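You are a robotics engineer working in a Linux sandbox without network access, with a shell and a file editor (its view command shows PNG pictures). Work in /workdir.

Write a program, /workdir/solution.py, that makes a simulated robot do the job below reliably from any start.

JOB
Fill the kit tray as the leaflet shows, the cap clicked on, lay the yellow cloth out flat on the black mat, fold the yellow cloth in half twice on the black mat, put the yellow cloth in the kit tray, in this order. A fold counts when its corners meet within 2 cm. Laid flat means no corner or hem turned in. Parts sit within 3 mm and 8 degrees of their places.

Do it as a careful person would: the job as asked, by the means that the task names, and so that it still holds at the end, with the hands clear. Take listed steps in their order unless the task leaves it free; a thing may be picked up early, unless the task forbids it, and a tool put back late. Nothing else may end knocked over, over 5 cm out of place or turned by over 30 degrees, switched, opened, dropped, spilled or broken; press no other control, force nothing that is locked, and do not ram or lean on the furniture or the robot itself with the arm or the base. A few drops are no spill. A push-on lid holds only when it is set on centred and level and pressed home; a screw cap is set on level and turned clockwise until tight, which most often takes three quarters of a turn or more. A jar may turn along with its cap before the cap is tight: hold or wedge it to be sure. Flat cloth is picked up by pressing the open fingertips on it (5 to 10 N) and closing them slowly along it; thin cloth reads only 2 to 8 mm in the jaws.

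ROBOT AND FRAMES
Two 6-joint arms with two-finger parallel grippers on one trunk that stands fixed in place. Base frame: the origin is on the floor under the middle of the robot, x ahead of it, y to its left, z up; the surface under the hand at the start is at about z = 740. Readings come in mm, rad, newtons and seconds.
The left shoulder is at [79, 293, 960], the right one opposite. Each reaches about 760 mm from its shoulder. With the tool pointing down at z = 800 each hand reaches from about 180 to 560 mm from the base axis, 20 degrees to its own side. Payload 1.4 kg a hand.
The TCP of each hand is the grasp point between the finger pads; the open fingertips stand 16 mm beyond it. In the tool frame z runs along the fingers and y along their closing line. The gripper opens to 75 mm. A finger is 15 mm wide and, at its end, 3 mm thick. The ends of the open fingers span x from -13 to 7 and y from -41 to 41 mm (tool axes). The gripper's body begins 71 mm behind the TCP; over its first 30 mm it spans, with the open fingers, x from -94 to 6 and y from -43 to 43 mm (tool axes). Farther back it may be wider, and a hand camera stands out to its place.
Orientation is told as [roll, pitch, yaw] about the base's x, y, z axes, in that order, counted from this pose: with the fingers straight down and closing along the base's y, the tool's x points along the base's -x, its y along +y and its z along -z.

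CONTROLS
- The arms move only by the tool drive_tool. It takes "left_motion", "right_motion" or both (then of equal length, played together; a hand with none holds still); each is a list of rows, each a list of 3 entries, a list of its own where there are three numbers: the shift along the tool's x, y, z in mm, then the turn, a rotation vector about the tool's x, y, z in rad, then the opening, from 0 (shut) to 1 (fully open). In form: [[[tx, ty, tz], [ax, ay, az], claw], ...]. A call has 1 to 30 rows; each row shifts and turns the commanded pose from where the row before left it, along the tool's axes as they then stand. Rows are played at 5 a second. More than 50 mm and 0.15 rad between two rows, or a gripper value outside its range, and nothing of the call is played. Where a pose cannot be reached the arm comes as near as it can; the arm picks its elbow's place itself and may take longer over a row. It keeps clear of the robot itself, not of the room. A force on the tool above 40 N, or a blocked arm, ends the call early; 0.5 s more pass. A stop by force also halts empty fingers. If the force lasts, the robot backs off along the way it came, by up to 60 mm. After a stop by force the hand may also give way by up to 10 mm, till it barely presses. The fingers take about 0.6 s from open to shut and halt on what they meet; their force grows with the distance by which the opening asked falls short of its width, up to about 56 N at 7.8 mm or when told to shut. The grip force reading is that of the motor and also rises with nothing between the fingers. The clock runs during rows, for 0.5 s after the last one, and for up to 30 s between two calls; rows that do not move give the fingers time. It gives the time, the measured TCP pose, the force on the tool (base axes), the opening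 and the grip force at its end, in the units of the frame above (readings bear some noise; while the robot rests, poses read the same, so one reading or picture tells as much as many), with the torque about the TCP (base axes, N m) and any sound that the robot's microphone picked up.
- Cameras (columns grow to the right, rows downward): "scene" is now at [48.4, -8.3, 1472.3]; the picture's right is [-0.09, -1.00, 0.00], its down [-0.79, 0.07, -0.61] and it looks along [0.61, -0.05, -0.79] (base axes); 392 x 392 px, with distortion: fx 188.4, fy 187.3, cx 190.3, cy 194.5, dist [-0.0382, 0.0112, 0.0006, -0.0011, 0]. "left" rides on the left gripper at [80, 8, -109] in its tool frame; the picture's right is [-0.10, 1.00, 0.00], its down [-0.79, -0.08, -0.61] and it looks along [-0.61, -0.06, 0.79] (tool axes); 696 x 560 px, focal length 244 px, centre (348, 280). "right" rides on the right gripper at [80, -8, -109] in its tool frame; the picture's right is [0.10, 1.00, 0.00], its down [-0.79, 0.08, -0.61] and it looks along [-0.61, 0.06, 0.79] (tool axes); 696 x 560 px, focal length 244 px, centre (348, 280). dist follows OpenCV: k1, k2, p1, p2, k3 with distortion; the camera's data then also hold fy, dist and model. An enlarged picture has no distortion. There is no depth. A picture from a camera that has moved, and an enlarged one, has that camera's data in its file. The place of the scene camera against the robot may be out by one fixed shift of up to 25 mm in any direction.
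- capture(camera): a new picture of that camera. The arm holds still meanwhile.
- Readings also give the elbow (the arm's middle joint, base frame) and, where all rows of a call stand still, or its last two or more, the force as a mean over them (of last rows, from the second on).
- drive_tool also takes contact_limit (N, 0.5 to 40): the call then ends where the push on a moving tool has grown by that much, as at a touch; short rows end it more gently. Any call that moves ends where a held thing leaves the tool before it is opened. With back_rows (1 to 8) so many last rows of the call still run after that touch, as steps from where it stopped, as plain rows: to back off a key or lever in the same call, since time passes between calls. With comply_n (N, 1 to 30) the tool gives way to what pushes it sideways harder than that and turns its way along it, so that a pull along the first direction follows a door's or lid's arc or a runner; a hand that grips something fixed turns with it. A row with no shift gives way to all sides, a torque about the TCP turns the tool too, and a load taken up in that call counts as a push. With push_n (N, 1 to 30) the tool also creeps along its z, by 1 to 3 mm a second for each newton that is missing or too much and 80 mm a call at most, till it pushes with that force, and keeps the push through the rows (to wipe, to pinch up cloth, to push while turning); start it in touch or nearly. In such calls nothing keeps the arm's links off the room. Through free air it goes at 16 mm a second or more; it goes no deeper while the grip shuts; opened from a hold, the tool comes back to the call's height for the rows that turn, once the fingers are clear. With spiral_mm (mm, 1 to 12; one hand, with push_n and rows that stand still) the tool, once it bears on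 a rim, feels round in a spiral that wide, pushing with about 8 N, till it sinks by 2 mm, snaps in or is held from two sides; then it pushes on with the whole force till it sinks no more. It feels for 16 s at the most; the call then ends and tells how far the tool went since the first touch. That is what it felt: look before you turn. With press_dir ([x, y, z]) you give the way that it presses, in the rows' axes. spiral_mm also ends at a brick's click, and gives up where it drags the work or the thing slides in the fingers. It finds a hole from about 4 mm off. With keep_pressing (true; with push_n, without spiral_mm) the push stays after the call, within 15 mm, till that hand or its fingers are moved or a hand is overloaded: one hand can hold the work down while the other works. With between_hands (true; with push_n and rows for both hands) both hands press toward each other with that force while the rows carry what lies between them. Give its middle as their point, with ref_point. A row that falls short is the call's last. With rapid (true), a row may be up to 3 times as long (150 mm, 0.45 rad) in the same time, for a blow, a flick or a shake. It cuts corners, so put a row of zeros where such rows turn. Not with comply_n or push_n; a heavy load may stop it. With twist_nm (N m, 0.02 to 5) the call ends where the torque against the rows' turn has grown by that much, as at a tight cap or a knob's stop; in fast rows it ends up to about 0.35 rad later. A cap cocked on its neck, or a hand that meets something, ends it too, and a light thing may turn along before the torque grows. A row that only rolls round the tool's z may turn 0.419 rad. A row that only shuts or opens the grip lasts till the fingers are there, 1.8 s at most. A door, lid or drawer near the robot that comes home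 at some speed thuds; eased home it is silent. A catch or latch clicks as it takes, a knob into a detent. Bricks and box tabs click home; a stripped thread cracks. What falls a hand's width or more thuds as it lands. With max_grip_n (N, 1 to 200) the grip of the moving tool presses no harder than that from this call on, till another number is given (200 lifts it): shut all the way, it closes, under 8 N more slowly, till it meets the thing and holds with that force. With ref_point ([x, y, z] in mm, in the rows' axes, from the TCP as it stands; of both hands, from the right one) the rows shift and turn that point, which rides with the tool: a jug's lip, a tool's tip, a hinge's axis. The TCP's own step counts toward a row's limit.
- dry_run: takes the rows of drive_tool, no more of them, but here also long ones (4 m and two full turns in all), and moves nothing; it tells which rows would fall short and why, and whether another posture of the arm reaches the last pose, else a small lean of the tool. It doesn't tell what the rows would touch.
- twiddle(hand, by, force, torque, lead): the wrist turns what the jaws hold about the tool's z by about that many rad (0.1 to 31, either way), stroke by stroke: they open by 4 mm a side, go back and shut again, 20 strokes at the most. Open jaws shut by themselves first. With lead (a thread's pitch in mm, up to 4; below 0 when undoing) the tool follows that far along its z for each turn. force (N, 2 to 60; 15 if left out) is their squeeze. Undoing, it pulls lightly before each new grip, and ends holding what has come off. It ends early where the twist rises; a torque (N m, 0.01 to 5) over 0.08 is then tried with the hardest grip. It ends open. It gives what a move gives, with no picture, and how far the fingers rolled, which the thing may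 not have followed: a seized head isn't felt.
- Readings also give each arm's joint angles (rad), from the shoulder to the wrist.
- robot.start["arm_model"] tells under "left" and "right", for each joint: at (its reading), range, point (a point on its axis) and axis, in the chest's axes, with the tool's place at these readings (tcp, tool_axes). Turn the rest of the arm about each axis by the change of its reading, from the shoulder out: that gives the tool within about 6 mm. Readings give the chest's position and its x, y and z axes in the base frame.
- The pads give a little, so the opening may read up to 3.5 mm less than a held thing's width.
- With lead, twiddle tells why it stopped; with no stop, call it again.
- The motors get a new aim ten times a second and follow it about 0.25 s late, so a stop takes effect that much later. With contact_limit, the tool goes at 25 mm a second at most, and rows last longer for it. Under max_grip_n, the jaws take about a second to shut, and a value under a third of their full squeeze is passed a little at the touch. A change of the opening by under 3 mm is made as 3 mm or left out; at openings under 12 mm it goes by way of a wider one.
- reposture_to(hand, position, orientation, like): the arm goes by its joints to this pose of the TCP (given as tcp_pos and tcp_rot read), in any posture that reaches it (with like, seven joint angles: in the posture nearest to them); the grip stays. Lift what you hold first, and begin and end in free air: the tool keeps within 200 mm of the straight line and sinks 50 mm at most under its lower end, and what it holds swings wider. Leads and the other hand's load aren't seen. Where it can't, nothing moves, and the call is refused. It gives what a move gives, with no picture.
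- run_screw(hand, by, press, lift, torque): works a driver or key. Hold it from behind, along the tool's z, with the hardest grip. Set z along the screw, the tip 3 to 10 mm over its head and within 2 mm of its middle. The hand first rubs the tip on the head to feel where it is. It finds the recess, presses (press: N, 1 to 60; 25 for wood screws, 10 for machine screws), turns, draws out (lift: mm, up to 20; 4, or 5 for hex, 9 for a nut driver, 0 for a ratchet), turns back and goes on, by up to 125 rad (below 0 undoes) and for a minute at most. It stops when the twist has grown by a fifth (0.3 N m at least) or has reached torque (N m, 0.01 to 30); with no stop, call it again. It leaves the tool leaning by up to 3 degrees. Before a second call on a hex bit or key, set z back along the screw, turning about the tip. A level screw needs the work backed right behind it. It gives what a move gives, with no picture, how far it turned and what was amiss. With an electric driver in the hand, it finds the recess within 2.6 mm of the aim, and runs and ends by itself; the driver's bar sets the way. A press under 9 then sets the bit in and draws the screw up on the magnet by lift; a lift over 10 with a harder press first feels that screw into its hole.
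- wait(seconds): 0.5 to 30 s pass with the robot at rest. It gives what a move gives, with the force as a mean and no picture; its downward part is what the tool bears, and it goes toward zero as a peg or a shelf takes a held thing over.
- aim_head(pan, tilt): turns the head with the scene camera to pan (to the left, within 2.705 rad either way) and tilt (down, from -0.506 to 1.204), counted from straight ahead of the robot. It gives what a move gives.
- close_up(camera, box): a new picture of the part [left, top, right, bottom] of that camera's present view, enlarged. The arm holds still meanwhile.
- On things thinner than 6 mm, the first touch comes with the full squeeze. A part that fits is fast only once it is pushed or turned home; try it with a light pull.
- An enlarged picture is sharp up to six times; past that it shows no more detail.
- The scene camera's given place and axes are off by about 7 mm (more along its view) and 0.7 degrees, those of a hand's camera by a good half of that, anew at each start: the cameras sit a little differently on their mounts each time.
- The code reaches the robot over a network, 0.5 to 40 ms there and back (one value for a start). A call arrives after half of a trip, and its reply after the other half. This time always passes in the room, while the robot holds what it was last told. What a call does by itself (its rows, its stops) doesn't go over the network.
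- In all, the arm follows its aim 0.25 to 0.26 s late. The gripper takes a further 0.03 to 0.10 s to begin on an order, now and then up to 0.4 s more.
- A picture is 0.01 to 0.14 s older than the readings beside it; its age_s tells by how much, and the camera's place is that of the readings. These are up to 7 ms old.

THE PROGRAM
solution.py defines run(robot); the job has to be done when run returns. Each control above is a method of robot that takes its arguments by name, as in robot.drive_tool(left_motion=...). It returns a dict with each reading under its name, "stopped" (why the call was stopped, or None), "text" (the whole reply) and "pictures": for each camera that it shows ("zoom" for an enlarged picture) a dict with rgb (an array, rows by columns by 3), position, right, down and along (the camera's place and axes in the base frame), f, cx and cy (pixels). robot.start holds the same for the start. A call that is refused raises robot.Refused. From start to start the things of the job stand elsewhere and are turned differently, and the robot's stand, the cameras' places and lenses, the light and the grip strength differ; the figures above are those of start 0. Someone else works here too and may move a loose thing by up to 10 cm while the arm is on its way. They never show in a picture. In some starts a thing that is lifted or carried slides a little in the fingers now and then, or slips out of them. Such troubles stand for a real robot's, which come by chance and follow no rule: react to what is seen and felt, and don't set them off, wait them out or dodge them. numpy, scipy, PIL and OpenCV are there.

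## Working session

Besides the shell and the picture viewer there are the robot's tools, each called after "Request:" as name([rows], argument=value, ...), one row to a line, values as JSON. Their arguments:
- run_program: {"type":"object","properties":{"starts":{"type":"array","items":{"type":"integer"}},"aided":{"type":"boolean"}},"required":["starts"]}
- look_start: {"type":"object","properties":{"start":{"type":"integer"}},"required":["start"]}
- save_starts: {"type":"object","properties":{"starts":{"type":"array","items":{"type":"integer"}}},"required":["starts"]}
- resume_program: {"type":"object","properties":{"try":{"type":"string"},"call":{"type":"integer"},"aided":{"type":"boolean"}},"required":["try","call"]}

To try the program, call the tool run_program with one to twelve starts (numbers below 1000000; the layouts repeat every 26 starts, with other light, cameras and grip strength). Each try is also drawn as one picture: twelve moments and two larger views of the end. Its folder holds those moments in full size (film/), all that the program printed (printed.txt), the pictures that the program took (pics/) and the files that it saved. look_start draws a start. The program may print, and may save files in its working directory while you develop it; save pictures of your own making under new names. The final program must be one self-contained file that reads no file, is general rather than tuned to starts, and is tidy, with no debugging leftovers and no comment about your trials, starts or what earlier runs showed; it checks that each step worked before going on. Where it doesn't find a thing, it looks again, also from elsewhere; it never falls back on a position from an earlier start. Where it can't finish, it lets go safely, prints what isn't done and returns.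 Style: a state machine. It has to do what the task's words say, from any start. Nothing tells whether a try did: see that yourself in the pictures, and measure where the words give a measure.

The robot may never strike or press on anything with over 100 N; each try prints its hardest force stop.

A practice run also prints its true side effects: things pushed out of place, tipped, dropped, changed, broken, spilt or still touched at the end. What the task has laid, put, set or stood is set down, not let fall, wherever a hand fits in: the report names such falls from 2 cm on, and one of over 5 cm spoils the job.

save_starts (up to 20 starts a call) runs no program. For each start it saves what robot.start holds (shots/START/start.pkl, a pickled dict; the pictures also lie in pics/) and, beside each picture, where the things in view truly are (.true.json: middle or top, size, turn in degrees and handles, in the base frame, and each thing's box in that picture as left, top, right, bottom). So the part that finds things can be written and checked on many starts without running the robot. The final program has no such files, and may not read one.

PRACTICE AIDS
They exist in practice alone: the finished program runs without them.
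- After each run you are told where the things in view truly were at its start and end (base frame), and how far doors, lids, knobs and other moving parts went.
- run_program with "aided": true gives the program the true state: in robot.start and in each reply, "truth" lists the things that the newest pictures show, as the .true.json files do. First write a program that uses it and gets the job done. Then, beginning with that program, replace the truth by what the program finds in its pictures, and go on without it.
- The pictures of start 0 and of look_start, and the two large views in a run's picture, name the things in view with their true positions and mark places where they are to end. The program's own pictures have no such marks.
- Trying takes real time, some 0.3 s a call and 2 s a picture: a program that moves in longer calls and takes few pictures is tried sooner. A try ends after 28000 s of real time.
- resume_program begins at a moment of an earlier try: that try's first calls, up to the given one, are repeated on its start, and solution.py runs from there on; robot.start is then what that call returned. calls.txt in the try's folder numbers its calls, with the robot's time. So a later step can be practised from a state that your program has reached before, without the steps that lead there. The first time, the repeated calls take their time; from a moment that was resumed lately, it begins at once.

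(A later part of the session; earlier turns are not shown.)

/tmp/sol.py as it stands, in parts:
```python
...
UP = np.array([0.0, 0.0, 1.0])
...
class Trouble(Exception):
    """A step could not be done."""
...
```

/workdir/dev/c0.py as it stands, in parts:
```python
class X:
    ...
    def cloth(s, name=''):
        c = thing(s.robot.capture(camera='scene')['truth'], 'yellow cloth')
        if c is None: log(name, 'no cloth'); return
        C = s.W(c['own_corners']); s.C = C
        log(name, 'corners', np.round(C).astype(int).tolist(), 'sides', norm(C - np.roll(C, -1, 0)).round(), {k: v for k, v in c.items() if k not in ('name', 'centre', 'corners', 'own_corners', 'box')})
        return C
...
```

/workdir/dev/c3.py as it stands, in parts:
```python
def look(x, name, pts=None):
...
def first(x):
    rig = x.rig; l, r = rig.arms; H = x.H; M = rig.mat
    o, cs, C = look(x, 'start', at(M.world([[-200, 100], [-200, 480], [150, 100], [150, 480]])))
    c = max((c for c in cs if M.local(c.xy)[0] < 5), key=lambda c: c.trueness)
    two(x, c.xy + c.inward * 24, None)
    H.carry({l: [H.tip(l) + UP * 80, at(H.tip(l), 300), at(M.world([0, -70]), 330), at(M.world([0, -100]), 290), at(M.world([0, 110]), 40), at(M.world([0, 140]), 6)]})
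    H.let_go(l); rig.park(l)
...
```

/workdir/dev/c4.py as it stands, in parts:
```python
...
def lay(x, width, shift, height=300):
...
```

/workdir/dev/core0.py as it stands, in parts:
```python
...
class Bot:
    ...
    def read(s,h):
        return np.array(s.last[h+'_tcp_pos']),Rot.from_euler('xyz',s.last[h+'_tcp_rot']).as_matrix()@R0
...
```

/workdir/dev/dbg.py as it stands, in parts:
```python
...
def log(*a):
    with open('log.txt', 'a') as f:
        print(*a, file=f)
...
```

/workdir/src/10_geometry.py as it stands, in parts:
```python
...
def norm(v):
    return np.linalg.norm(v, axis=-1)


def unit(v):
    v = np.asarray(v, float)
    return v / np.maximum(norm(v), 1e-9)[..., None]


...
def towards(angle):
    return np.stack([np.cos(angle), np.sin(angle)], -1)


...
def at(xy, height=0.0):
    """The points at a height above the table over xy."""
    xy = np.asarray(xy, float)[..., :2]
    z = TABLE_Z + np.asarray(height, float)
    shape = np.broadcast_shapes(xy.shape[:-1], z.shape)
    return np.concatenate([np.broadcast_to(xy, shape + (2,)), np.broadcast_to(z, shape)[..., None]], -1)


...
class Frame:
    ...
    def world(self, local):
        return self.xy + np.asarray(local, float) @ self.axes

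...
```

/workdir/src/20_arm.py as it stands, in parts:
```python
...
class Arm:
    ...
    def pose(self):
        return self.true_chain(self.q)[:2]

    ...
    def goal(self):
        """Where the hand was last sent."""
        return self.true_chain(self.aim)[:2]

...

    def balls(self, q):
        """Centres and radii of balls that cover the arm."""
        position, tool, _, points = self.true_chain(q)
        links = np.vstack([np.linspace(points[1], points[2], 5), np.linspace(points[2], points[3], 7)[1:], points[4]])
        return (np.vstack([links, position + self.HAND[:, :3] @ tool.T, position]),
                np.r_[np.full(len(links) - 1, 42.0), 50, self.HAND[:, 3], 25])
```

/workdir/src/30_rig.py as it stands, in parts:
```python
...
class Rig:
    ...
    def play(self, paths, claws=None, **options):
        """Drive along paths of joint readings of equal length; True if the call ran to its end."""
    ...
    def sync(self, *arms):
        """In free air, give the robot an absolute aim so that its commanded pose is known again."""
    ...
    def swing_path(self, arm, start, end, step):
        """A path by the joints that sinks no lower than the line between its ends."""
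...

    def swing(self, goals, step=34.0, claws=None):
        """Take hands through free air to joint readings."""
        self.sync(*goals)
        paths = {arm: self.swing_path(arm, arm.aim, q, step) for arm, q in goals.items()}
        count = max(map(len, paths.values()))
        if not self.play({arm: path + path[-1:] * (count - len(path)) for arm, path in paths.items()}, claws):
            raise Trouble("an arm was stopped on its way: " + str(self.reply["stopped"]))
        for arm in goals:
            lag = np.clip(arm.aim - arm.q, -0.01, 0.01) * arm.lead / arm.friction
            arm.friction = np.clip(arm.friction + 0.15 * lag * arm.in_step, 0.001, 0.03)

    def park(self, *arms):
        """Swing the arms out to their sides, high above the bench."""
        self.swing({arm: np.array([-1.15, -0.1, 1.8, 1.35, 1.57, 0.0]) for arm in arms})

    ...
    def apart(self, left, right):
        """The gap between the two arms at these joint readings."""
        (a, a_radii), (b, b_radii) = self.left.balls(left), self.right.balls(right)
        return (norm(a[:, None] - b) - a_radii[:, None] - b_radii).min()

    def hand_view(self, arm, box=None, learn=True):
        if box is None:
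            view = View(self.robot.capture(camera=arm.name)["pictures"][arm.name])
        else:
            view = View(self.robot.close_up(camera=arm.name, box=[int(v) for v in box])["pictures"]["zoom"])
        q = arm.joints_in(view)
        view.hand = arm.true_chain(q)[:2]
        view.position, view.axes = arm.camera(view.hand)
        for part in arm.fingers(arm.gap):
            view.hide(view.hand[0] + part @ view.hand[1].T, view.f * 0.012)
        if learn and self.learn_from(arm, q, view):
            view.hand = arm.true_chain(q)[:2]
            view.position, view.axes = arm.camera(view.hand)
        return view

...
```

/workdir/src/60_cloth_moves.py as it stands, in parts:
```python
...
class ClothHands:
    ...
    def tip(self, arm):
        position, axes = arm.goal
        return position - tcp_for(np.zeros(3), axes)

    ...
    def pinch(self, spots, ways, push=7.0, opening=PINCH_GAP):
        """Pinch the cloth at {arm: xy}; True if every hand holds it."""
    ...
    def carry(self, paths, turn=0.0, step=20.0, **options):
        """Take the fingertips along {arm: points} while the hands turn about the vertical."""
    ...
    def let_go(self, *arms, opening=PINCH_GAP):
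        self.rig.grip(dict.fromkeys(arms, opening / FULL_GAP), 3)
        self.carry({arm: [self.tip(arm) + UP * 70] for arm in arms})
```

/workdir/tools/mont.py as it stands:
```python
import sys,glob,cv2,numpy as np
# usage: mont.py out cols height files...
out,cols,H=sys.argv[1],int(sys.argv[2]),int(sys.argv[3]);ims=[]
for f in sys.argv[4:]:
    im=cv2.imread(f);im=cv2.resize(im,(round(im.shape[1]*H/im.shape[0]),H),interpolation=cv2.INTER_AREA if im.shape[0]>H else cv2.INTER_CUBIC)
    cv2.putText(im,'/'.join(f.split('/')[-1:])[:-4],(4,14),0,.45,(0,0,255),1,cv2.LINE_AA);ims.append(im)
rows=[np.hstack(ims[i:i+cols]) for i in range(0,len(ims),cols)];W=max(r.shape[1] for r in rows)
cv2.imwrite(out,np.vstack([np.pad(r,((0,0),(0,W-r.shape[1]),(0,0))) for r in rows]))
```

```bash
cd /workdir; cat src/55_cloth_sight.py src/60_cloth_moves.py; for f in dev/dbg.py dev/c0.py dev/c1.py dev/c3.py dev/c4.py dev/c2.py b.sh show.sh rows.sh; do echo "### $f"; cat $f; done
```

```text
# ---------------------------------------------------------------- seeing cloth

def yellowness(rgb):
    return (np.minimum(rgb[..., 0], 1.5 * rgb[..., 1]) - rgb[..., 2] - np.maximum(rgb[..., 1] - rgb[..., 0], 0)) / (rgb.mean(-1) + 30)


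def resample(contour, step=1.0):
    """Evenly spaced points along a closed contour."""
    closed = np.vstack([contour, contour[:1]])
    way = np.r_[0, np.cumsum(norm(np.diff(closed, axis=0)))]
    marks = np.arange(0, way[-1] - step / 2, step)
    return np.stack([np.interp(marks, way, values) for values in closed.T], -1)


def area(contour):
    return cross2(contour, np.roll(contour, -1, 0)).sum() / 2


def cloth_outline(view, height=1.0):
    """The counter-clockwise outline of the largest yellow thing, taken to lie at this height, or None."""
    zoom = 3
    shade = cv2.resize(yellowness(view.rgb), None, fx=zoom, fy=zoom, interpolation=cv2.INTER_CUBIC)
    mask = cv2.morphologyEx((shade > 0.6).astype(np.uint8), cv2.MORPH_OPEN, np.ones((3, 3)))
    contours = cv2.findContours(mask, cv2.RETR_EXTERNAL, cv2.CHAIN_APPROX_NONE)[0]
    outlines = [view.on_table((contour[:, 0] + 0.5) / zoom - 0.5, height) for contour in contours]
    outline = max(outlines, key=lambda points: abs(area(points)), default=None)
    if outline is None or abs(area(outline)) < 2500:
        return None
    outline = ndimage.gaussian_filter1d(outline, 1.5, axis=0, mode="wrap")
    return resample(outline if area(outline) > 0 else outline[::-1])


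class Corner:
    """A jutting point of an outline, with the lines of the two edges that meet there."""

    def __init__(self, outline, index):
        self.index, self.xy = index, outline[index]
        lines, self.waver = [], 0.0
        for sense in (1, -1):
            points = outline[(index + sense * np.arange(4, 22)) % len(outline)]
            middle = points.mean(0)
            along = np.linalg.svd(points - middle)[2][0]
            along = along * np.sign(along @ (middle - self.xy))
            self.waver = max(self.waver, np.std(cross2(along, points - middle)))
            lines.append((middle, along))
        (a, self.ahead), (b, self.behind) = lines
        self.angle = (heading(self.behind) - heading(self.ahead)) % (2 * np.pi)
        self.inward = towards(heading(self.ahead) + self.angle / 2)
        apex = a + self.ahead * cross2(b - a, self.behind) / max(cross2(self.ahead, self.behind), 0.05)
        self.blunt = norm(outline - apex).min()
        self.trueness = float(np.exp(-((self.angle - np.pi / 2) / 0.35) ** 2 - (self.blunt / 1.5) ** 2 - (self.waver / 0.6) ** 2))


def find_corners(outline):
    before, after = np.roll(outline, 9, 0) - outline, np.roll(outline, -9, 0) - outline
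    bend = np.arctan2(cross2(-before, after), np.sum(-before * after, -1))
    peaks = (bend == ndimage.maximum_filter1d(bend, 21, mode="wrap")) & (bend > 0.45)
    return [Corner(outline, index) for index in np.flatnonzero(peaks)]

# ---------------------------------------------------------------- handling cloth

PINCH_GAP = 30.0


def tcp_for(tips, axes):
    """The TCP that puts the lowest point of the fingertips at tips."""
    return tips - axes @ [-3.0, 0.0, TIP] + UP * 10 * np.abs(axes[..., 2, :1])


class ClothHands:
    """Pinches cloth and carries it along paths of the fingertips."""

    def __init__(self, rig):
        self.rig = rig
        self.yaw = {}

    def tip(self, arm):
        position, axes = arm.goal
        return position - tcp_for(np.zeros(3), axes)

    def postures(self, arm, xy, closing=None, height=0.0):
        """Ways to pinch at xy as (cost, yaw, axes, joints), the best first; closing is the wished line."""
        turn, tilt = grid(np.arange(-1.8, 1.81, 0.15), np.arange(-0.2, 0.95, 0.1))
        yaw = heading(xy - arm.base) + turn
        axes = hand_axes(yaw, tilt)
        good = np.all([self.rig.allows(arm, tcp_for(at(xy, height + h), axes), axes) for h in (0, 60)], 0)
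        cost = np.abs(tilt) + 0.25 * turn ** 2
        if closing is not None:
            cost = cost + 0.6 * np.abs(towards(yaw) @ closing)
        best = {}
        for i in sorted(np.flatnonzero(good), key=cost.__getitem__):
            best.setdefault(turn[i], i)
        joints = arm.rough_joints(tcp_for(at(xy, height), axes), axes)[0]
        return [(cost[i], yaw[i], axes[i], joints[i]) for i in best.values()]

    def plan(self, spots, closings=None):
        """The cost and the postures for pinching at {arm: xy}, or None."""
        options = [self.postures(arm, xy, (closings or {}).get(arm)) for arm, xy in spots.items()]
        choices = sorted(itertools.product(*options), key=lambda choice: sum(way[0] for way in choice))
        for choice in choices[:150]:
            ways = dict(zip(spots, choice))
            if len(ways) == 1 or self.rig.apart(ways[self.rig.left][3], ways[self.rig.right][3]) > 25:
                return sum(way[0] for way in choice), ways
        return None

    def pinch(self, spots, ways, push=7.0, opening=PINCH_GAP):
        """Pinch the cloth at {arm: xy}; True if every hand holds it."""
        rig = self.rig

        def poses(height):
            return {arm: (tcp_for(at(xy, height), ways[arm][2]), ways[arm][2]) for arm, xy in spots.items()}

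        rig.swing({arm: rig.joint_path(arm, [pose])[0] for arm, pose in poses(60).items()},
                  claws=dict.fromkeys(spots, opening / FULL_GAP))
        rig.move({arm: [pose] for arm, pose in poses(16).items()})
        rig.settle(*spots, within=2.5)
        rig.move({arm: [pose] for arm, pose in poses(2).items()}, step=6)
        touch = {arm: arm.aim for arm in spots}
        pressed = {arm: arm.aim + arm.give(-UP * push) for arm in spots}
        rig.play({arm: np.linspace(touch[arm], pressed[arm], 4)[1:] for arm in spots})
        for _ in range(4):
            gaps = {arm: np.linspace(min(arm.gap, opening), 0, 9)[1:] / FULL_GAP for arm in spots}
            if rig.play({arm: [pressed[arm]] * 8 for arm in spots}, gaps):
                break
            rig.sync(*spots)
        rig.play({arm: [touch[arm]] * 2 for arm in spots}, dict.fromkeys(spots, 0))
        self.yaw.update({arm: ways[arm][1] for arm in spots})
        return self.holds(*spots)

    def holds(self, *arms):
        return all(0.8 < arm.gap < 20 for arm in arms)

    def carry_axes(self, arm, tip, yaw, before):
        """The hand's axes at a point of a path: facing yaw and upright as far as its reach lets it."""
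        turn, tilt, lean = grid(np.arange(-1.6, 1.61, 0.2), np.arange(-0.2, 1.35, 0.1), [-0.5, 0, 0.5])
        axes = hand_axes(yaw + turn, tilt, heading(tip[:2] - arm.base) + lean)
        change = np.arccos(np.clip((np.sum(axes * before, (1, 2)) - 1) / 2, -1, 1))
        cost = np.abs(turn) + 0.5 * np.abs(tilt) + 0.05 * np.abs(lean) + 0.5 * change ** 2
        good = self.rig.allows(arm, tcp_for(tip, axes), axes, 0.16)
        if not good.any():
            raise Trouble(f"the {arm.name} hand cannot reach {np.round(tip)}")
        return axes[good][cost[good].argmin()]

    def carry(self, paths, turn=0.0, step=20.0, **options):
        """Take the fingertips along {arm: points} while the hands turn about the vertical."""
        points = np.array([[self.tip(arm)] + list(path) for arm, path in paths.items()])
        way = np.r_[0, np.cumsum(norm(np.diff(points, axis=1)).max(0) + 1e-6)]
        marks = np.concatenate([np.linspace(a, b, int((b - a) / 50) + 2)[1:] for a, b in zip(way, way[1:])])
        goals = {}
        for arm, path in zip(paths, points):
            axes, goals[arm] = arm.goal[1], []
            for mark in marks:
                tip = np.array([np.interp(mark, way, values) for values in path.T])
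                axes = self.carry_axes(arm, tip, self.yaw[arm] + turn * mark / way[-1], axes)
                goals[arm].append((tcp_for(tip, axes), axes))
            self.yaw[arm] += turn
        return self.rig.move(goals, step, **options)

    def let_go(self, *arms, opening=PINCH_GAP):
        self.rig.grip(dict.fromkeys(arms, opening / FULL_GAP), 3)
        self.carry({arm: [self.tip(arm) + UP * 70] for arm in arms})
### dev/dbg.py

import pickle, time, os
np.set_printoptions(linewidth=200, suppress=True, precision=2)
_LOG = []
def log(*a):
    with open('log.txt', 'a') as f:
        print(*a, file=f)
def save_state(rig, name, **extra):
    pickle.dump(dict(arms=[dict(a.__dict__) for a in rig.arms], mat=(rig.mat.xy, rig.mat.yaw), scene=rig.scene, scene_error=rig.scene_error, **extra), open(name, 'wb'))
def load_state(robot, name):
    d = pickle.load(open(name, 'rb')); rig = Rig.__new__(Rig); rig.robot = robot; rig.arms = []
    for a in d['arms']:
        arm = Arm.__new__(Arm); arm.__dict__.update(a); arm.measure_links(); arm.friction = a.get('friction', np.array([3.0, 11.0, 7.0, 5.0, 6.0, 4.0]) / 1000); arm.update(robot.start); arm.rest_here(); arm.claw = 0 if arm.gap < 12 else arm.gap / 75; rig.arms.append(arm)
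    rig.left, rig.right = rig.arms; rig.mat = Frame(*d['mat']); rig.scene = d['scene']; rig.scene_error = d['scene_error']; rig.reply = robot.start; rig.obstacles = {}
    return rig, d
def vdump(v):
    d = dict(v.__dict__); d['rgb'] = v.rgb.astype(np.uint8); d.pop('gray'); d = {k: x for k, x in d.items() if k in ('rgb','f','centre','position','axes','hidden','hand')}
    return d
def vload(d):
    v = View.__new__(View); v.__dict__.update(d); v.rgb = v.rgb.astype(np.float32); v.gray = v.rgb.mean(2); return v
def truth_frame(rig, truth):
    m = [t for t in truth if t['name'] == 'black mat'][0]
    F = Frame(m['top'][:2], np.radians(m['yaw'] + 90))
    return lambda p: np.concatenate([rig.mat.world(F.local(np.array(p, float))), np.array(p, float)[..., 2:]], -1)
def thing(truth, name, key='centre'):
    return next((t for t in truth if t['name'] == name and key in t), None)
class Spy:
    """logs every call with whatever its reply says beyond the readings"""
    def __init__(s, robot): s._r = robot; s.start = robot.start; s.Refused = robot.Refused; s.n = 0; s.truth = None
    def __getattr__(s, name):
        fn = getattr(s._r, name)
        def call(**kw):
            rep = fn(**kw); s.n += 1
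            keys = ('clock', 'left_', 'right_', 'chest', 'head pan', 'truth')
            txt = ' | '.join(l for l in rep.get('text', '').split('\n') if l.strip() and not l.startswith(keys))
            a = {k: (len(v) if k.endswith('motion') else v) for k, v in kw.items() if k != 'press_dir'}
            with open('spy.txt', 'a') as f:
                print(s.n, rep.get('clock'), name, a, rep.get('stopped') or '', txt[:600] if name not in ('capture', 'close_up') else '', [rep.get(h + k) for h in HANDS if h + '_motion' in kw for k in ('_tcp_pos', '_finger_gap', '_contact_force')], file=f)
            return rep
        return call
def guard(fn):
    def run(robot):
        import traceback
        try: fn(robot)
        except Exception: log('CRASH', traceback.format_exc()[-700:])
    return run
### dev/c0.py
class X:
    def __init__(s, robot, state):
        robot = Spy(robot); s.robot = robot; s.rig, s.d = load_state(robot, state); s.rig.heard(robot.start)
        s.H = ClothHands(s.rig)
        s.T = robot.capture(camera='scene')['truth']; s.W = truth_frame(s.rig, s.T); s.n = 0
    def snap(s, name, pts=None):
        rig = s.rig
        v = rig.scene_view(at(rig.mat.world([[-170,-190],[-170,330],[230,-190],[230,330]])) if pts is None else pts)
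        s.n += 1; cv2.imwrite(f's{s.n:02d}_{name}.png', v.rgb[..., ::-1].astype(np.uint8))
        return s.cloth(name)
    def cloth(s, name=''):
        c = thing(s.robot.capture(camera='scene')['truth'], 'yellow cloth')
        if c is None: log(name, 'no cloth'); return
        C = s.W(c['own_corners']); s.C = C
        log(name, 'corners', np.round(C).astype(int).tolist(), 'sides', norm(C - np.roll(C, -1, 0)).round(), {k: v for k, v in c.items() if k not in ('name', 'centre', 'corners', 'own_corners', 'box')})
        return C
    def hsnap(s, arm, name):
        v = s.rig.hand_view(arm, learn=False); s.n += 1; cv2.imwrite(f's{s.n:02d}_{name}.png', v.rgb[..., ::-1].astype(np.uint8))
    def tcp(s, tip, R): return np.asarray(tip) - R @ [-3, 0, TIP] + UP * 10 * abs(R[2, 0])
    def over(s, arm, xy, R, h, claw=None):
        q = arm.reach((s.tcp(at(xy, h), R), R)); assert q is not None, 'unreachable'
        s.rig.swing({arm: q}, claws=None if claw is None else {arm: claw})
    def cap_away(s):
        rig = s.rig; a = rig.right; p = s.W(thing(s.T, 'spray cap')['centre'])[:2]; R = hand_axes(heading(p - a.base), .2)
        s.over(a, p, R, 130); rig.line(a, (at(p, 45), R)); rig.settle(a); rig.line(a, (at(p, 21), R), step=10); rig.settle(a)
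        rig.grip({a: 0}, 6, max_grip_n=15); log('cap gap', a.gap); rig.shift(a, UP * 100)
        p = rig.mat.world([-60, -300]); R = hand_axes(0, .2); s.over(a, p, R, 100); rig.line(a, (at(p, 21), R), step=10); rig.grip({a: .6}, 4, max_grip_n=200); rig.shift(a, UP * 120); rig.park(a)
### dev/c1.py
def inset(C, i, d=25):
    return C[i, :2] + d * unit(unit(C[(i + 1) % 4, :2] - C[i, :2]) + unit(C[i - 1, :2] - C[i, :2]))
def two(x, pl, pr, cl=None, cr=None, **kw):
    rig = x.rig; l, r = rig.arms; H = x.H
    spots = {a: np.array(p, float) for a, p in ((l, pl), (r, pr)) if p is not None}
    plan = H.plan(spots, {l: cl, r: cr}); log('plan', plan and (round(plan[0], 2), np.array([w[1] for w in plan[1].values()])))
    ok = H.pinch(spots, plan[1], **kw); log('pinch', ok, [(a.gap, (a.pose[0] - a.goal[0]).round(1)) for a in spots])
def lay(x, width, name, height=270):
    rig = x.rig; l, r = rig.arms; H = x.H; M = rig.mat
    line = H.tip(l)[:2] - H.tip(r)[:2]; turn = wrap(M.yaw + np.pi / 2 - heading(line))
    P = lambda f, h: {a: at(M.world([f, 20 + a.side * width / 2]), h) for a in (l, r)}
    path = lambda *ps: {a: [p[a] for p in ps] for a in (l, r)}
    H.carry({a: [H.tip(a) + UP * 50, P(120, height)[a]] for a in (l, r)}, turn); log(l.gap, r.gap, l.force, r.force)
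    H.carry(path(P(150, height - 20), P(-70, 25), P(-100, 6)))
    H.let_go(l, r); rig.park(l, r)
### dev/c3.py
def look(x, name, pts=None):
    rig = x.rig; M = rig.mat
    v = rig.scene_view(at(M.world(box_corners(MAT_HALF + 60))) if pts is None else pts); o = cloth_outline(v)
    v = rig.scene_view(np.vstack([at(o + d) for d in box_corners([12, 12])])); o = cloth_outline(v); cs = find_corners(o); C = x.cloth(name)
    x.n += 1; pickle.dump(dict(view=vdump(v), C=C, mat=(M.xy, M.yaw)), open(f'd{x.n:02d}.pkl', 'wb'))
    im = v.rgb[..., ::-1].astype(np.uint8).copy()
    for i, c in enumerate(C): cv2.circle(im, tuple(int(k) for k in v.project(c)), 5, (255, 0, 0), 1)
    for c in cs: cv2.putText(im, f'{c.trueness:.1f}', tuple(int(k) for k in v.project(at(c.xy + c.inward * 15)) - [10, -4]), 0, .4, (0, 0, 255), 1, cv2.LINE_AA)
    cv2.imwrite(f's{x.n:02d}_{name}.png', im); log('  area', round(area(o))); return o, cs, C
def first(x):
    rig = x.rig; l, r = rig.arms; H = x.H; M = rig.mat
    o, cs, C = look(x, 'start', at(M.world([[-200, 100], [-200, 480], [150, 100], [150, 480]])))
    c = max((c for c in cs if M.local(c.xy)[0] < 5), key=lambda c: c.trueness)
    two(x, c.xy + c.inward * 24, None)
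    H.carry({l: [H.tip(l) + UP * 80, at(H.tip(l), 300), at(M.world([0, -70]), 330), at(M.world([0, -100]), 290), at(M.world([0, 110]), 40), at(M.world([0, 140]), 6)]})
    H.let_go(l); rig.park(l)
def choose(x, o, cs):
    rig = x.rig; l, r = rig.arms; best = []
    for a, b in itertools.permutations(cs, 2):
        d = b.xy - a.xy; e = unit(d); n = left_of(e); side = (o - a.xy) @ n
        if not 140 < norm(d) < 262 or side.min() < -40: continue
        score = a.trueness + b.trueness + norm(d) / 250 + side.min() / 60
        best.append((score, a, b))
    for score, a, b in sorted(best, key=lambda t: -t[0]):
        pa, pb = a.xy + a.inward * 24, b.xy + b.inward * 24
        if rig.mat.local(pa)[1] < rig.mat.local(pb)[1]: pa, pb = pb, pa
        if x.H.plan({l: pa, r: pb}): log('pair', round(score, 2), a.xy, b.xy); return pa, pb
def run(robot):
    x = X(robot, '/workdir/runs/009_start14/state.pkl'); rig = x.rig; l, r = rig.arms
    first(x)
    for k in range(4):
        o, cs, C = look(x, 'op%d' % k)
        if area(o) > 56000: break
        pa, pb = choose(x, o, cs); two(x, pa, pb); lay(x, norm(pa - pb) - 8, 'l%d' % k)
    else: look(x, 'end')
### dev/c4.py
class Y(X):
    def __init__(s, robot):
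        robot = Spy(robot); s.robot = robot; s.rig = rig = Rig(robot); s.H = ClothHands(rig); s.n = 0
        rig.park(*rig.arms); rig.locate_mat(); s.views = []
        for arm in rig.arms:
            rig.locate_fingers(arm); s.views += rig.calibrate(arm); rig.park(arm)
        s.T = robot.capture(camera='scene')['truth']; s.W = truth_frame(rig, s.T)
def clear_parts(x):
    rig = x.rig; M = rig.mat; l, r = rig.arms
    spots = {r: [M.world([f, k]) for k in (-340, -270) for f in (60, -20, -100)], l: [M.world([f, k]) for k in (330, 260) for f in (170, 90)]}
    P = [(n, h) for n, h in (('swab tube', 45), ('dust brush', 40), ('screen spray', 45), ('spray cap', 21)) if thing(x.T, n)]
    for name, h in sorted(P, key=lambda p: M.local(x.W(thing(x.T, p[0])['centre']))[0]):
        t = thing(x.robot.capture(camera='scene')['truth'], name) or thing(x.T, name); p = x.W(t['centre'])[:2]
        for a, tilt in itertools.product((r, l), np.arange(0, 1.0, .1)):
            R = hand_axes(heading(p - a.base), tilt)
            to = [k for k, s in enumerate(spots[a]) for R2 in [hand_axes(heading(s - a.base), tilt)] if all(rig.allows(a, at(s, k), R2) for k in (h, 130))]
            if to and all(rig.allows(a, at(p, k), R) for k in (h, 130)): break
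        else: log('left standing', name); continue
        to = spots[a].pop(to[0]); rig.park(rig.other(a))
        rig.swing({a: a.reach((at(p, 130), R))}, claws={a: .8}); rig.line(a, (at(p, h + 25), R), (at(p, h), R))
        rig.grip({a: 0}, 6, max_grip_n=15); rig.line(a, (at(p, 130), R))
        R = hand_axes(heading(to - a.base), tilt); rig.swing({a: a.reach((at(to, 130), R))}); rig.line(a, (at(to, h + 15), R)); rig.line(a, (at(to, h + 4 * (a is l)), R), step=5); rig.grip({a: .6}, 4, max_grip_n=200); rig.line(a, (at(to, 130), R))
    rig.park(l, r)
def can(x, arm, tip):
    try: x.H.carry_axes(arm, tip, 0., np.eye(3)); return True
    except Trouble: return False
def lay(x, width, shift, height=300):
    rig = x.rig; l, r = rig.arms; H = x.H; M = rig.mat
    line = H.tip(l)[:2] - H.tip(r)[:2]; turn = wrap(M.yaw + np.pi / 2 - heading(line))
    P = lambda f, h: {a: at(M.world([f, shift + a.side * width / 2]), h) for a in (l, r)}
    path = lambda *ps: {a: [p[a] for p in ps] for a in (l, r)}
    start = next(f for f in range(210, -100, -10) if all(can(x, a, p) for a, p in P(f, height).items()))
    end = next(f for f in range(-115, 0, 5) if all(can(x, a, p) for a, p in P(f, 5).items()))
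    H.carry({a: [H.tip(a) + UP * 50, P(min(start, 60), height)[a], P(start, height)[a]] for a in (l, r)}, turn); log('  up', start, end, l.gap, r.gap); x.cloth('  hang')
    H.carry(path(P(start - 15, 250), P(end + 50, 30), P(end, 5)))
    H.let_go(l, r); rig.park(l, r)
def drag(x, arm, xy):
    rig = x.rig; H = x.H; M = rig.mat
    two(x, *((xy, None) if arm is rig.left else (None, xy)))
    if not H.holds(arm): H.let_go(arm); rig.park(arm); return
    far = next(k for k in range(-240, 100, 10) if can(x, arm, at(M.world([0, k * arm.side]), 340)))
    P = lambda k, h: at(M.world([0, k * arm.side]), h)
    H.carry({arm: [H.tip(arm) + UP * 80, at(H.tip(arm) * .7 + .3 * P(0, 0), 280), P(max(far, 0), 340), P(far, 340)]}); log('  far', far); x.cloth('  hang')
    H.carry({arm: [P(far + 20, 300), P(far + 310, 30), P(max(far + 350, 170), 6)]})
    H.let_go(arm); rig.park(arm)
def choose(x, o, cs, trail):
    rig = x.rig; l, r = rig.arms; best = []; reach = (o @ trail).max()
    for a, b in itertools.permutations(cs, 2):
        d = b.xy - a.xy; e = unit(d); n = left_of(e); side = (o - a.xy) @ n
        if not 140 < norm(d) < 262 or side.min() < -45: continue
        score = .4 * (a.trueness + b.trueness) + min(norm(d), 248) / 100 + side.min() / 60 + sum(np.exp(((c.xy @ trail) - reach) / 70) for c in (a, b)) * .5
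        best.append((score, a, b))
    for score, a, b in sorted(best, key=lambda t: -t[0]):
        pa, pb = a.xy + a.inward * 25, b.xy + b.inward * 25
        for pa, pb in sorted(((pa, pb), (pb, pa)), key=lambda p: -p[0][1]):
            if x.H.plan({l: pa, r: pb}): log('pair', round(score, 2), a.xy, b.xy, norm(a.xy - b.xy).round()); return pa, pb
def flatten(x):
    rig = x.rig; l, r = rig.arms; H = x.H; M = rig.mat
    shift = np.clip(M.local([M.xy[0], 0])[1] * .2, -25, 25)
    o, cs, C = look(x, 'start', at(M.world([[-200, 100], [-200, 480], [150, 100], [150, 480]])))
    c = max((c for c in cs if M.local(c.xy)[0] < 5 and H.plan({l: c.xy + c.inward * 25})), key=lambda c: c.trueness)
    drag(x, l, c.xy + c.inward * 25); trail = -M.axes[1]
    for k in range(6):
        o, cs, C = look(x, 'op%d' % k)
        if area(o) > 60500: return C
        pair = choose(x, o, cs, trail)
        if pair is None:
            c = max(cs, key=lambda c: c.xy @ trail); arm = min(rig.arms, key=lambda a: norm(a.base - c.xy)); drag(x, arm, c.xy + c.inward * 25); trail = -M.axes[1] * arm.side; continue
        pa, pb = pair; two(x, pa, pb)
        if not H.holds(l, r): H.let_go(l, r); rig.park(l, r); continue
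        lay(x, norm(pa - pb) - 15, shift); trail = M.axes[0]
    else: look(x, 'end')
def run(robot):
    t = time.time(); x = Y(robot); clear_parts(x); save_state(x.rig, 'state.pkl'); log('cleared at call', x.robot.n, time.time() - t)
    flatten(x); log(time.time() - t)
### dev/c2.py
@guard
def run(robot):
    x = X(robot, '/workdir/runs/009_start14/state.pkl'); rig = x.rig; l, r = rig.arms; H = x.H
    C = x.cloth(); d = towards(np.radians(25)); home = C[3, :2].copy()
    for rep, ang, opening, push in itertools.product((0,), (0, 45, 90), (30, 45, 60), (5, 9)):
        c = thing(x.robot.capture(camera='scene')['truth'], 'yellow cloth'); C = x.W(c['own_corners'])
        ins = (opening / 2 + 6) * (1.25 if ang == 45 else 1); p = C[3, :2] + d * ins; yaw = heading(d) - np.pi / 2 + np.radians(ang); R = hand_axes(yaw)
        H.pinch({l: p}, {l: (0, yaw, R, None)}, push, opening); g = l.gap; x.n += 1
        H.carry({l: [at(p, 30)]})
        v = rig.hand_view(l, [268, 215, 428, 335], learn=False); cv2.imwrite(f's{x.n:02d}_{ang}-{opening}-{push}.png', v.rgb[..., ::-1].astype(np.uint8))
        c = thing(x.robot.capture(camera='scene')['truth'], 'yellow cloth'); C2 = x.W(c['own_corners'])
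        log(ang, opening, push, 'gap', g, l.gap, 'corner', C[3].round(), C2[3].round())
        p = home + d * (ins + opening / 2 - 4) if l.gap > .8 else p
        H.carry({l: [at(p, 3)]}); rig.play({l: [l.aim + l.give(-UP * 3)] * 2})
        if l.gap > .8: q = rig.joint_path(l, [(tcp_for(at(p - d * opening / 2 * (ang < 60), 2), R), R)])[0]; rig.play({l: np.linspace(l.aim, q + l.give(-UP * 3), 6)[1:]}, {l: np.linspace(0, opening / 75, 6)[1:]})
        H.carry({l: [at(H.tip(l), 60)]})
### b.sh
#!/bin/bash
cd /workdir; cat src/*.py "$@" > solution.py; python3 -m py_compile solution.py
### show.sh
#!/bin/bash
cd /workdir; d=$(ls -d runs/* | tail -1); echo $d $(tail -1 $d/calls.txt); cat $d/log.txt | sed 's/np.float64//g'; python3 tools/mont.py view/a.png ${1:-4} ${2:-340} $d/s[0-9]*.png
### rows.sh
#!/bin/bash
# one row of pictures for each try of a run
cd /workdir; python3 - "$@" <<'P'
import sys,glob,cv2,numpy as np
n=sys.argv[1];H=int(sys.argv[2]) if len(sys.argv)>2 else 200;pat=sys.argv[3] if len(sys.argv)>3 else 's[0-9]*.png';rows=[]
for d in sorted(glob.glob(f'runs/{n}*')):
    ims=[]
    for f in sorted(glob.glob(d+'/'+pat))[:10]:
        im=cv2.imread(f);im=cv2.resize(im,(round(im.shape[1]*H/im.shape[0]),H),interpolation=cv2.INTER_AREA);cv2.putText(im,d.split('start')[1]+' '+f.split('_')[-1][:-4],(3,12),0,.42,(255,255,0),1,cv2.LINE_AA);ims.append(im)
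    if ims: rows.append(np.hstack(ims))
W=max(r.shape[1] for r in rows);cv2.imwrite('view/a.png',np.vstack([np.pad(r,((0,0),(0,W-r.shape[1]),(0,0))) for r in rows]))
P
```

View /workdir/view/a.png

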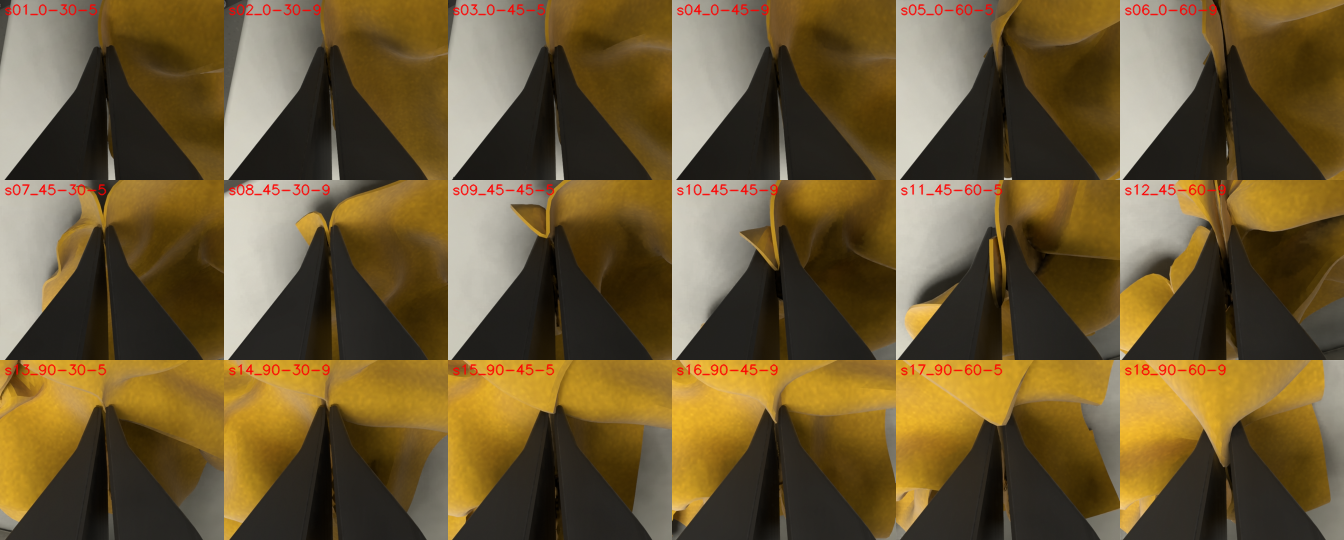

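```bash
cd /workdir; for d in runs/028*; do echo == $d; cat $d/log.txt | sed 's/np.float64//g' | cut -c1-260; done | head -120; ./rows.sh 028 190
```

```text
== runs/028_start0
cleared at call 89 120.38246202468872
start corners [[384, 257, 742], [402, 173, 741], [443, 69, 741], [271, 149, 741]] sides [ 86. 112. 190. 156.] {'top_z': 802.0, 'lies_open': 0.32}
  area 20231
plan ((0.01), array([-0.74]))
pinch False [(0.0, array([0.2, 0.7, 3. ]))]
op0 corners [[392, 262, 741], [402, 173, 741], [443, 67, 741], [263, 146, 741]] sides [ 90. 114. 197. 173.] {'top_z': 795.0, 'lies_open': 0.33}
  area 19278
pair 1.91 [432.1  211.27] [263.11 145.52] 181.0
plan ((0.28), array([-0.89,  1.69]))
== runs/028_start1
cleared at call 90 123.68645071983337
start corners [[295, 479, 742], [273, 379, 741], [390, 294, 741], [209, 349, 738]] sides [102. 145. 189. 156.] {'top_z': 798.0, 'lies_open': 0.33}
  area 20422
plan ((0.0), array([-0.03]))
pinch True [(2.1, array([-0.9, -0.1,  0.7]))]
  far -240
  hang corners [[332, -160, 772], [384, -240, 887], [426, -195, 1080], [434, -209, 871]] sides [149. 203. 210. 150.] {'top_z': 1090.0, 'lies_open': 0.13}
op0 corners [[332, -71, 741], [417, 50, 749], [414, 235, 741], [439, 27, 741]] sides [148. 185. 209. 145.] {'top_z': 766.0, 'lies_open': 0.46}
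  area 28558
pair 2.54 [356.97 219.39] [283.15 -23.52] 254.0
plan ((0.0), array([-0.29,  0.85]))
pinch False [(1.7, array([ 0.7, -0.2,  1.7])), (0.0, array([-2.3, -0.9,  3.1]))]
op1 corners [[326, -67, 741], [413, 52, 751], [401, 254, 741], [436, 26, 741]] sides [148. 203. 231. 144.] {'top_z': 765.0, 'lies_open': 0.47}
  area 29206
pair 2.51 [339.05 204.93] [272.49 -12.82] 228.0
plan ((0.0), array([-0.35,  0.88]))
pinch False [(0.0, array([-1.4, -1.1,  1.4])), (1.5, array([-4.3,  2.1,  2.9]))]
op2 corners [[317, -66, 741], [408, 50, 752], [398, 257, 741], [429, 24, 741]] sides [148. 208. 235. 144.] {'top_z': 761.0, 'lies_open': 0.48}
  area 29333
pair 2.48 [437.12  36.39] [398.1  255.85] 223.0
plan ((0.1), array([-0.2 ,  0.77]))
pinch True [(2.3, array([-1.2, -1.2,  1.2])), (2.1, array([-2.3, -0.1,  3.2]))]
  up 210 -115 1.7 0.0
  hang corners [[539, 95, 741], [656, 134, 807], [617, 124, 1048], [645, 171, 845]] sides [140. 244. 210. 167.] {'top_z': 1056.0, 'lies_open': 0.14}
op3 corners [[496, 106, 741], [498, 167, 755], [293, 129, 758], [494, 179, 741]] sides [ 63. 209. 208.  73.] {'top_z': 774.0, 'lies_open': 0.4}
  area 25666
pair 2.32 [499.28 193.58] [279.62 128.14] 229.0
plan ((0.1), array([-0.14,  1.65]))
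== runs/028_start13
left standing spray cap
left standing swab tube
cleared at call 74 102.79167795181274
start corners [[531, 185, 741], [499, 94, 741], [493, -8, 741], [392, 143, 741]] sides [ 97. 101. 181. 145.] {'top_z': 794.0, 'lies_open': 0.29}
  area 18137
plan ((0.0), array([-0.48]))
pinch False [(0.4, array([-1.8,  0.4,  3.3]))]
op0 corners [[532, 186, 741], [499, 94, 741], [490, -12, 741], [377, 138, 741]] sides [ 98. 106. 188. 161.] {'top_z': 795.0, 'lies_open': 0.3}
  area 17900
pair 2.07 [488.23 -10.43] [568.85 147.05] 177.0
plan ((0.3), array([-0.3 ,  0.64]))
pinch False [(2.3, array([-1.1, -1.8,  4.5])), (0.0, array([0.9, 1.5, 1.4]))]
op1 corners [[533, 167, 741], [491, 84, 741], [491, -9, 741], [378, 139, 741]] sides [ 93.  93. 185. 157.] {'top_z': 783.0, 'lies_open': 0.31}
  area 19279
pair 2.06 [490.42  -7.45] [548.39 174.93] 191.0
plan ((0.3), array([-0.3 ,  0.64]))
pinch True [(2.7, array([-2.1, -3.1,  5.1])), (2.0, array([ 0.8, -3. ,  0.7]))]
  up 210 -115 2.7 2.0
  hang corners [[564, -209, 1027], [593, -264, 878], [479, -306, 1044], [483, -242, 865]] sides [161. 206. 190. 184.] {'top_z': 1062.0, 'lies_open': 0.19}
op2 corners [[537, -66, 741], [541, -188, 741], [351, -282, 741], [385, -110, 741]] sides [122. 212. 175. 159.] {'top_z': 783.0, 'lies_open': 0.43}
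  area 27152
pair 1.58 [ 383.84 -111.35] [ 352.5  -282.34] 174.0
plan ((0.41), array([-0.74, -0.76]))
pinch False [(0.0, array([ 2.3, -2.8,  4.9])), (1.6, array([-1.5,  0.6,  0. ]))]
op3 corners [[540, -67, 741], [543, -187, 741], [348, -279, 741], [386, -107, 741]] sides [120. 216. 176. 160.] {'top_z': 781.0, 'lies_open': 0.45}
  area 28879
pair 2.8 [ 348.98 -278.6 ] [ 560.02 -156.63] 244.0
plan ((0.7), array([-0.75,  0.15]))
pinch False [(0.0, array([ 5.3, -3.2,  9.7])), (0.0, array([-0.5,  0.8,  0.3]))]
op4 corners [[553, -68, 741], [540, -195, 741], [332, -277, 741], [385, -106, 741]] sides [127. 224. 179. 173.] {'top_z': 769.0, 'lies_open': 0.47}
  area 30008
pair 2.96 [ 333.22 -277.07] [ 539.66 -192.93] 223.0
plan ((0.71), array([-0.8 ,  0.01]))
pinch False [(0.0, array([ 6.1, -1.6,  9.7])), (0.0, array([-1. ,  0.4,  0.2]))]
op5 corners [[560, -78, 741], [543, -202, 741], [331, -284, 741], [385, -105, 741]] sides [124. 228. 187. 178.] {'top_z': 767.0, 'lies_open': 0.5}
  area 31442
pair 3.02 [ 332.44 -284.55] [ 542.67 -200.9 ] 226.0
plan ((0.71), array([-0.81, -0.02]))
pinch False [(0.0, array([ 7.6, -0.6,  6.5])), (0.0, array([-0.6,  0.7,  0. ]))]
end corners [[564, -78, 741], [550, -203, 742], [336, -291, 741], [385, -104, 741]] sides [125. 232. 193. 181.] {'top_z': 766.0, 'lies_open': 0.51}
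  area 32750
417.3022871017456
== runs/028_start22
cleared at call 89 116.13984870910645
start corners [[309, 190, 741], [346, 100, 741], [407, 42, 761], [244, 67, 741]] sides [ 97.  87. 166. 139.] {'top_z': 802.0, 'lies_open': 0.29}
  area 19109
plan ((0.0), array([-0.86]))
pinch True [(2.0, array([1.2, 0.7, 2.3]))]
  far -190
  hang corners [[309, 190, 741], [347, 100, 741], [407, 43, 761], [233, 59, 741]] sides [ 98.  85. 176. 151.] {'top_z': 804.0, 'lies_open': 0.31}
op0 corners [[312, 196, 741], [347, 103, 741], [403, 54, 745], [228, 60, 741]] sides [ 99.  75. 175. 160.] {'top_z': 805.0, 'lies_open': 0.3}
  area 17682
pair 1.91 [341.14 164.02] [228.48  60.57] 153.0
plan ((0.48), array([-0.51,  2.13]))
== runs/028_start23
== runs/028_start8
cleared at call 89 171.81087923049927cat: runs/028_start23/log.txt: No such file or directory
```

```bash
cd /workdir; python3 - <<'P'
import re
s=open('src/30_rig.py').read()
old=s[s.index('    def swing(self, goals'):s.index('        for arm in goals:\n            lag =')]
new='''    def in_turns(self, left, right):
        """The two arms' paths, with pauses where they would come too near each other; None if there is no way."""
        balls = [[arm.balls(q) for q in path] for arm, path in zip(self.arms, (left, right))]
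        gaps = np.array([[ball_gap(a, b) for b in balls[1]] for a in balls[0]])
        least = min(20.0, gaps[0, 0] - 1, gaps[-1, -1] - 1)
        ways = {(0, 0): []}
        for i, j in zip(*np.nonzero(gaps >= least)):
            before = [ways[cell] for cell in ((i - 1, j), (i, j - 1), (i - 1, j - 1)) if cell in ways]
            if before:
                ways[i, j] = min(before, key=len) + [(i, j)]
        way = ways.get((len(left) - 1, len(right) - 1))
        return way and {self.left: [left[i] for i, _ in way], self.right: [right[j] for _, j in way]}

    def swing(self, goals, step=34.0, claws=None):
        """Take hands through free air to joint readings."""
        self.sync(*goals)
        paths = self.in_turns(*[[arm.aim] + (self.swing_path(arm, arm.aim, goals[arm], step) if arm in goals else [])
                                for arm in self.arms])
        if paths is None:
            raise Trouble("the arms are in each other's way")
        if not self.play({arm: paths[arm] for arm in goals}, claws):
            raise Trouble("an arm was stopped on its way: " + str(self.reply["stopped"]))
'''
s=s.replace(old,new)
old=s[s.index('        (a, a_radii), (b, b_radii) = self.left.balls'):s.index('    def hand_view')]
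s=s.replace(old,'        return ball_gap(self.left.balls(left), self.right.balls(right))\n\n')
open('src/30_rig.py','w').write(s)
s=open('src/20_arm.py').read()
s=s.replace('\n\n\n    def balls','\n\n    def balls')
s+='''

def ball_gap(first, second):
    return (norm(first[0][:, None] - second[0]) - first[1][:, None] - second[1]).min()

'''
open('src/20_arm.py','w').write(s)
P
cat > dev/c2.py <<'E'
def tp(x, spots, closings=None, opening=50, push=8):
    plan = x.H.plan(spots, closings); log('plan', plan and (round(plan[0], 2), np.array([w[1] for w in plan[1].values()])))
    ok = x.H.pinch(spots, plan[1], push, opening); log('pinch', ok, [(a.gap, (a.pose[0] - a.goal[0]).round(1)) for a in spots]); return ok
def cin(C, i, d=30):
    return C[i, :2] + d * unit(C[:, :2].mean(0) - C[i, :2])
@guard
def run(robot):
    x = X(robot, '/workdir/runs/009_start14/state.pkl'); rig = x.rig; l, r = rig.arms; H = x.H; M = rig.mat
    C = x.cloth(); d = towards(np.radians(25))
    tp(x, {l: C[3, :2] + d * 28}, {l: d})
    P = lambda k, h: at(M.world([0, k]), h)
    H.carry({l: [H.tip(l) + UP * 80, at(H.tip(l) * .7 + .3 * P(0, 0), 280), P(0, 350), P(-130, 350)]}); x.cloth('hang')
    H.carry({l: [P(-110, 310), P(180, 30), P(220, 6)]}); H.let_go(l, opening=50); rig.park(l)
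    o, cs, C = look(x, 'kite')
    e = unit(C[3, :2] - C[1, :2])
    tp(x, {l: C[3, :2] - e * 28, r: C[1, :2] + e * 28}, {l: e, r: e})
    lay(x, 300, 0, 220)
    o, cs, C = look(x, 'tri')
    log(x.robot.n)
E
./b.sh dev/dbg.py dev/c0.py dev/c1.py dev/c3.py dev/c4.py dev/c2.py
```

```text
(no output)
```

Request:
resume_program(try="runs/023_start14", call=109, aided=true)

```text
start 14: the program ran to its end; ended at 250 s after 38 calls; force stops 0; side effects: none; picture: runs/030_start14/film.png
truly, at the start (base frame, mm): screen spray middle [640.0, -219.0, 784.0], turned -47.0 degrees; dust brush middle [585.0, -173.0, 776.0], turned 101.0 degrees; swab tube middle [591.0, -88.0, 773.0], turned 122.0 degrees; spray cap middle [489.0, -113.0, 753.0], turned 57.0 degrees; yellow cloth middle [362.0, 198.0, 759.0], its own corners [[320.0, 298.0, 741.0], [368.0, 220.0, 741.0], [449.0, 172.0, 757.0], [278.0, 156.0, 741.0]], 30% lying open; black mat top [422.0, -135.0, 740.0], turned -90.0 degrees; kit tray top [545.0, 154.0, 744.0], turned -90.0 degrees; kit tray middle [545.0, 185.0, 755.0], turned -90.0 degrees; thumb nut middle [555.0, -355.0, 745.0], turned -90.0 degrees; thumb nut middle [607.0, -355.0, 745.0], turned -90.0 degrees; face plate middle [635.0, -470.0, 755.0], turned -90.0 degrees; panel rest middle [635.0, -470.0, 746.0], turned -90.0 degrees
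truly, at the end (base frame, mm): screen spray middle [370.0, -478.0, 784.0], turned -85.0 degrees; dust brush middle [298.0, -479.0, 776.0], turned 49.0 degrees; swab tube middle [359.0, -549.0, 773.0], turned 61.0 degrees; spray cap middle [300.0, -551.0, 753.0], turned -3.0 degrees; yellow cloth middle [352.0, -93.0, 747.0], its own corners [[399.0, -73.0, 741.0], [278.0, -245.0, 741.0], [496.0, -124.0, 742.0], [339.0, 58.0, 742.0]], 60% lying open; black mat top [422.0, -135.0, 740.0], turned -90.0 degrees; kit tray top [553.0, 162.0, 744.0], turned -89.0 degrees
```

```bash
cd /workdir; ./show.sh 3 392
```

```text
runs/030_start14 147 250.0 s capture
 corners [[318, 321, 741], [366, 243, 741], [447, 195, 757], [276, 179, 741]] sides [ 92.  96. 172. 148.] {'top_z': 803.0, 'lies_open': 0.3}
plan ((0.16), array([-1.02]))
pinch True [(2.4, array([-0.4, -0.6,  2.3]))]
hang corners [[413, -220, 894], [416, -306, 834], [436, -195, 945], [419, -255, 1091]] sides [105. 158. 159. 200.] {'top_z': 1131.0, 'lies_open': 0.15}
kite corners [[412, -37, 741], [340, -163, 741], [455, -25, 741], [399, 88, 752]] sides [145. 180. 127. 126.] {'top_z': 775.0, 'lies_open': 0.51}
  area 32589
plan ((0.22), array([-0.32, -0.23]))
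pinch True [(3.2, array([-2.2, -1.2,  3.4])), (2.9, array([-0.7,  4.5,  1.9]))]
  up 210 -115 3.2 3.0
  hang corners [[672, -66, 946], [643, -221, 962], [681, -99, 875], [649, 6, 917]] sides [158. 155. 118.  81.] {'top_z': 1010.0, 'lies_open': 0.25}
tri corners [[397, -50, 741], [276, -222, 741], [494, -101, 742], [337, 81, 742]] sides [210. 249. 240. 144.] {'top_z': 762.0, 'lies_open': 0.6}
  area 37707
38
```

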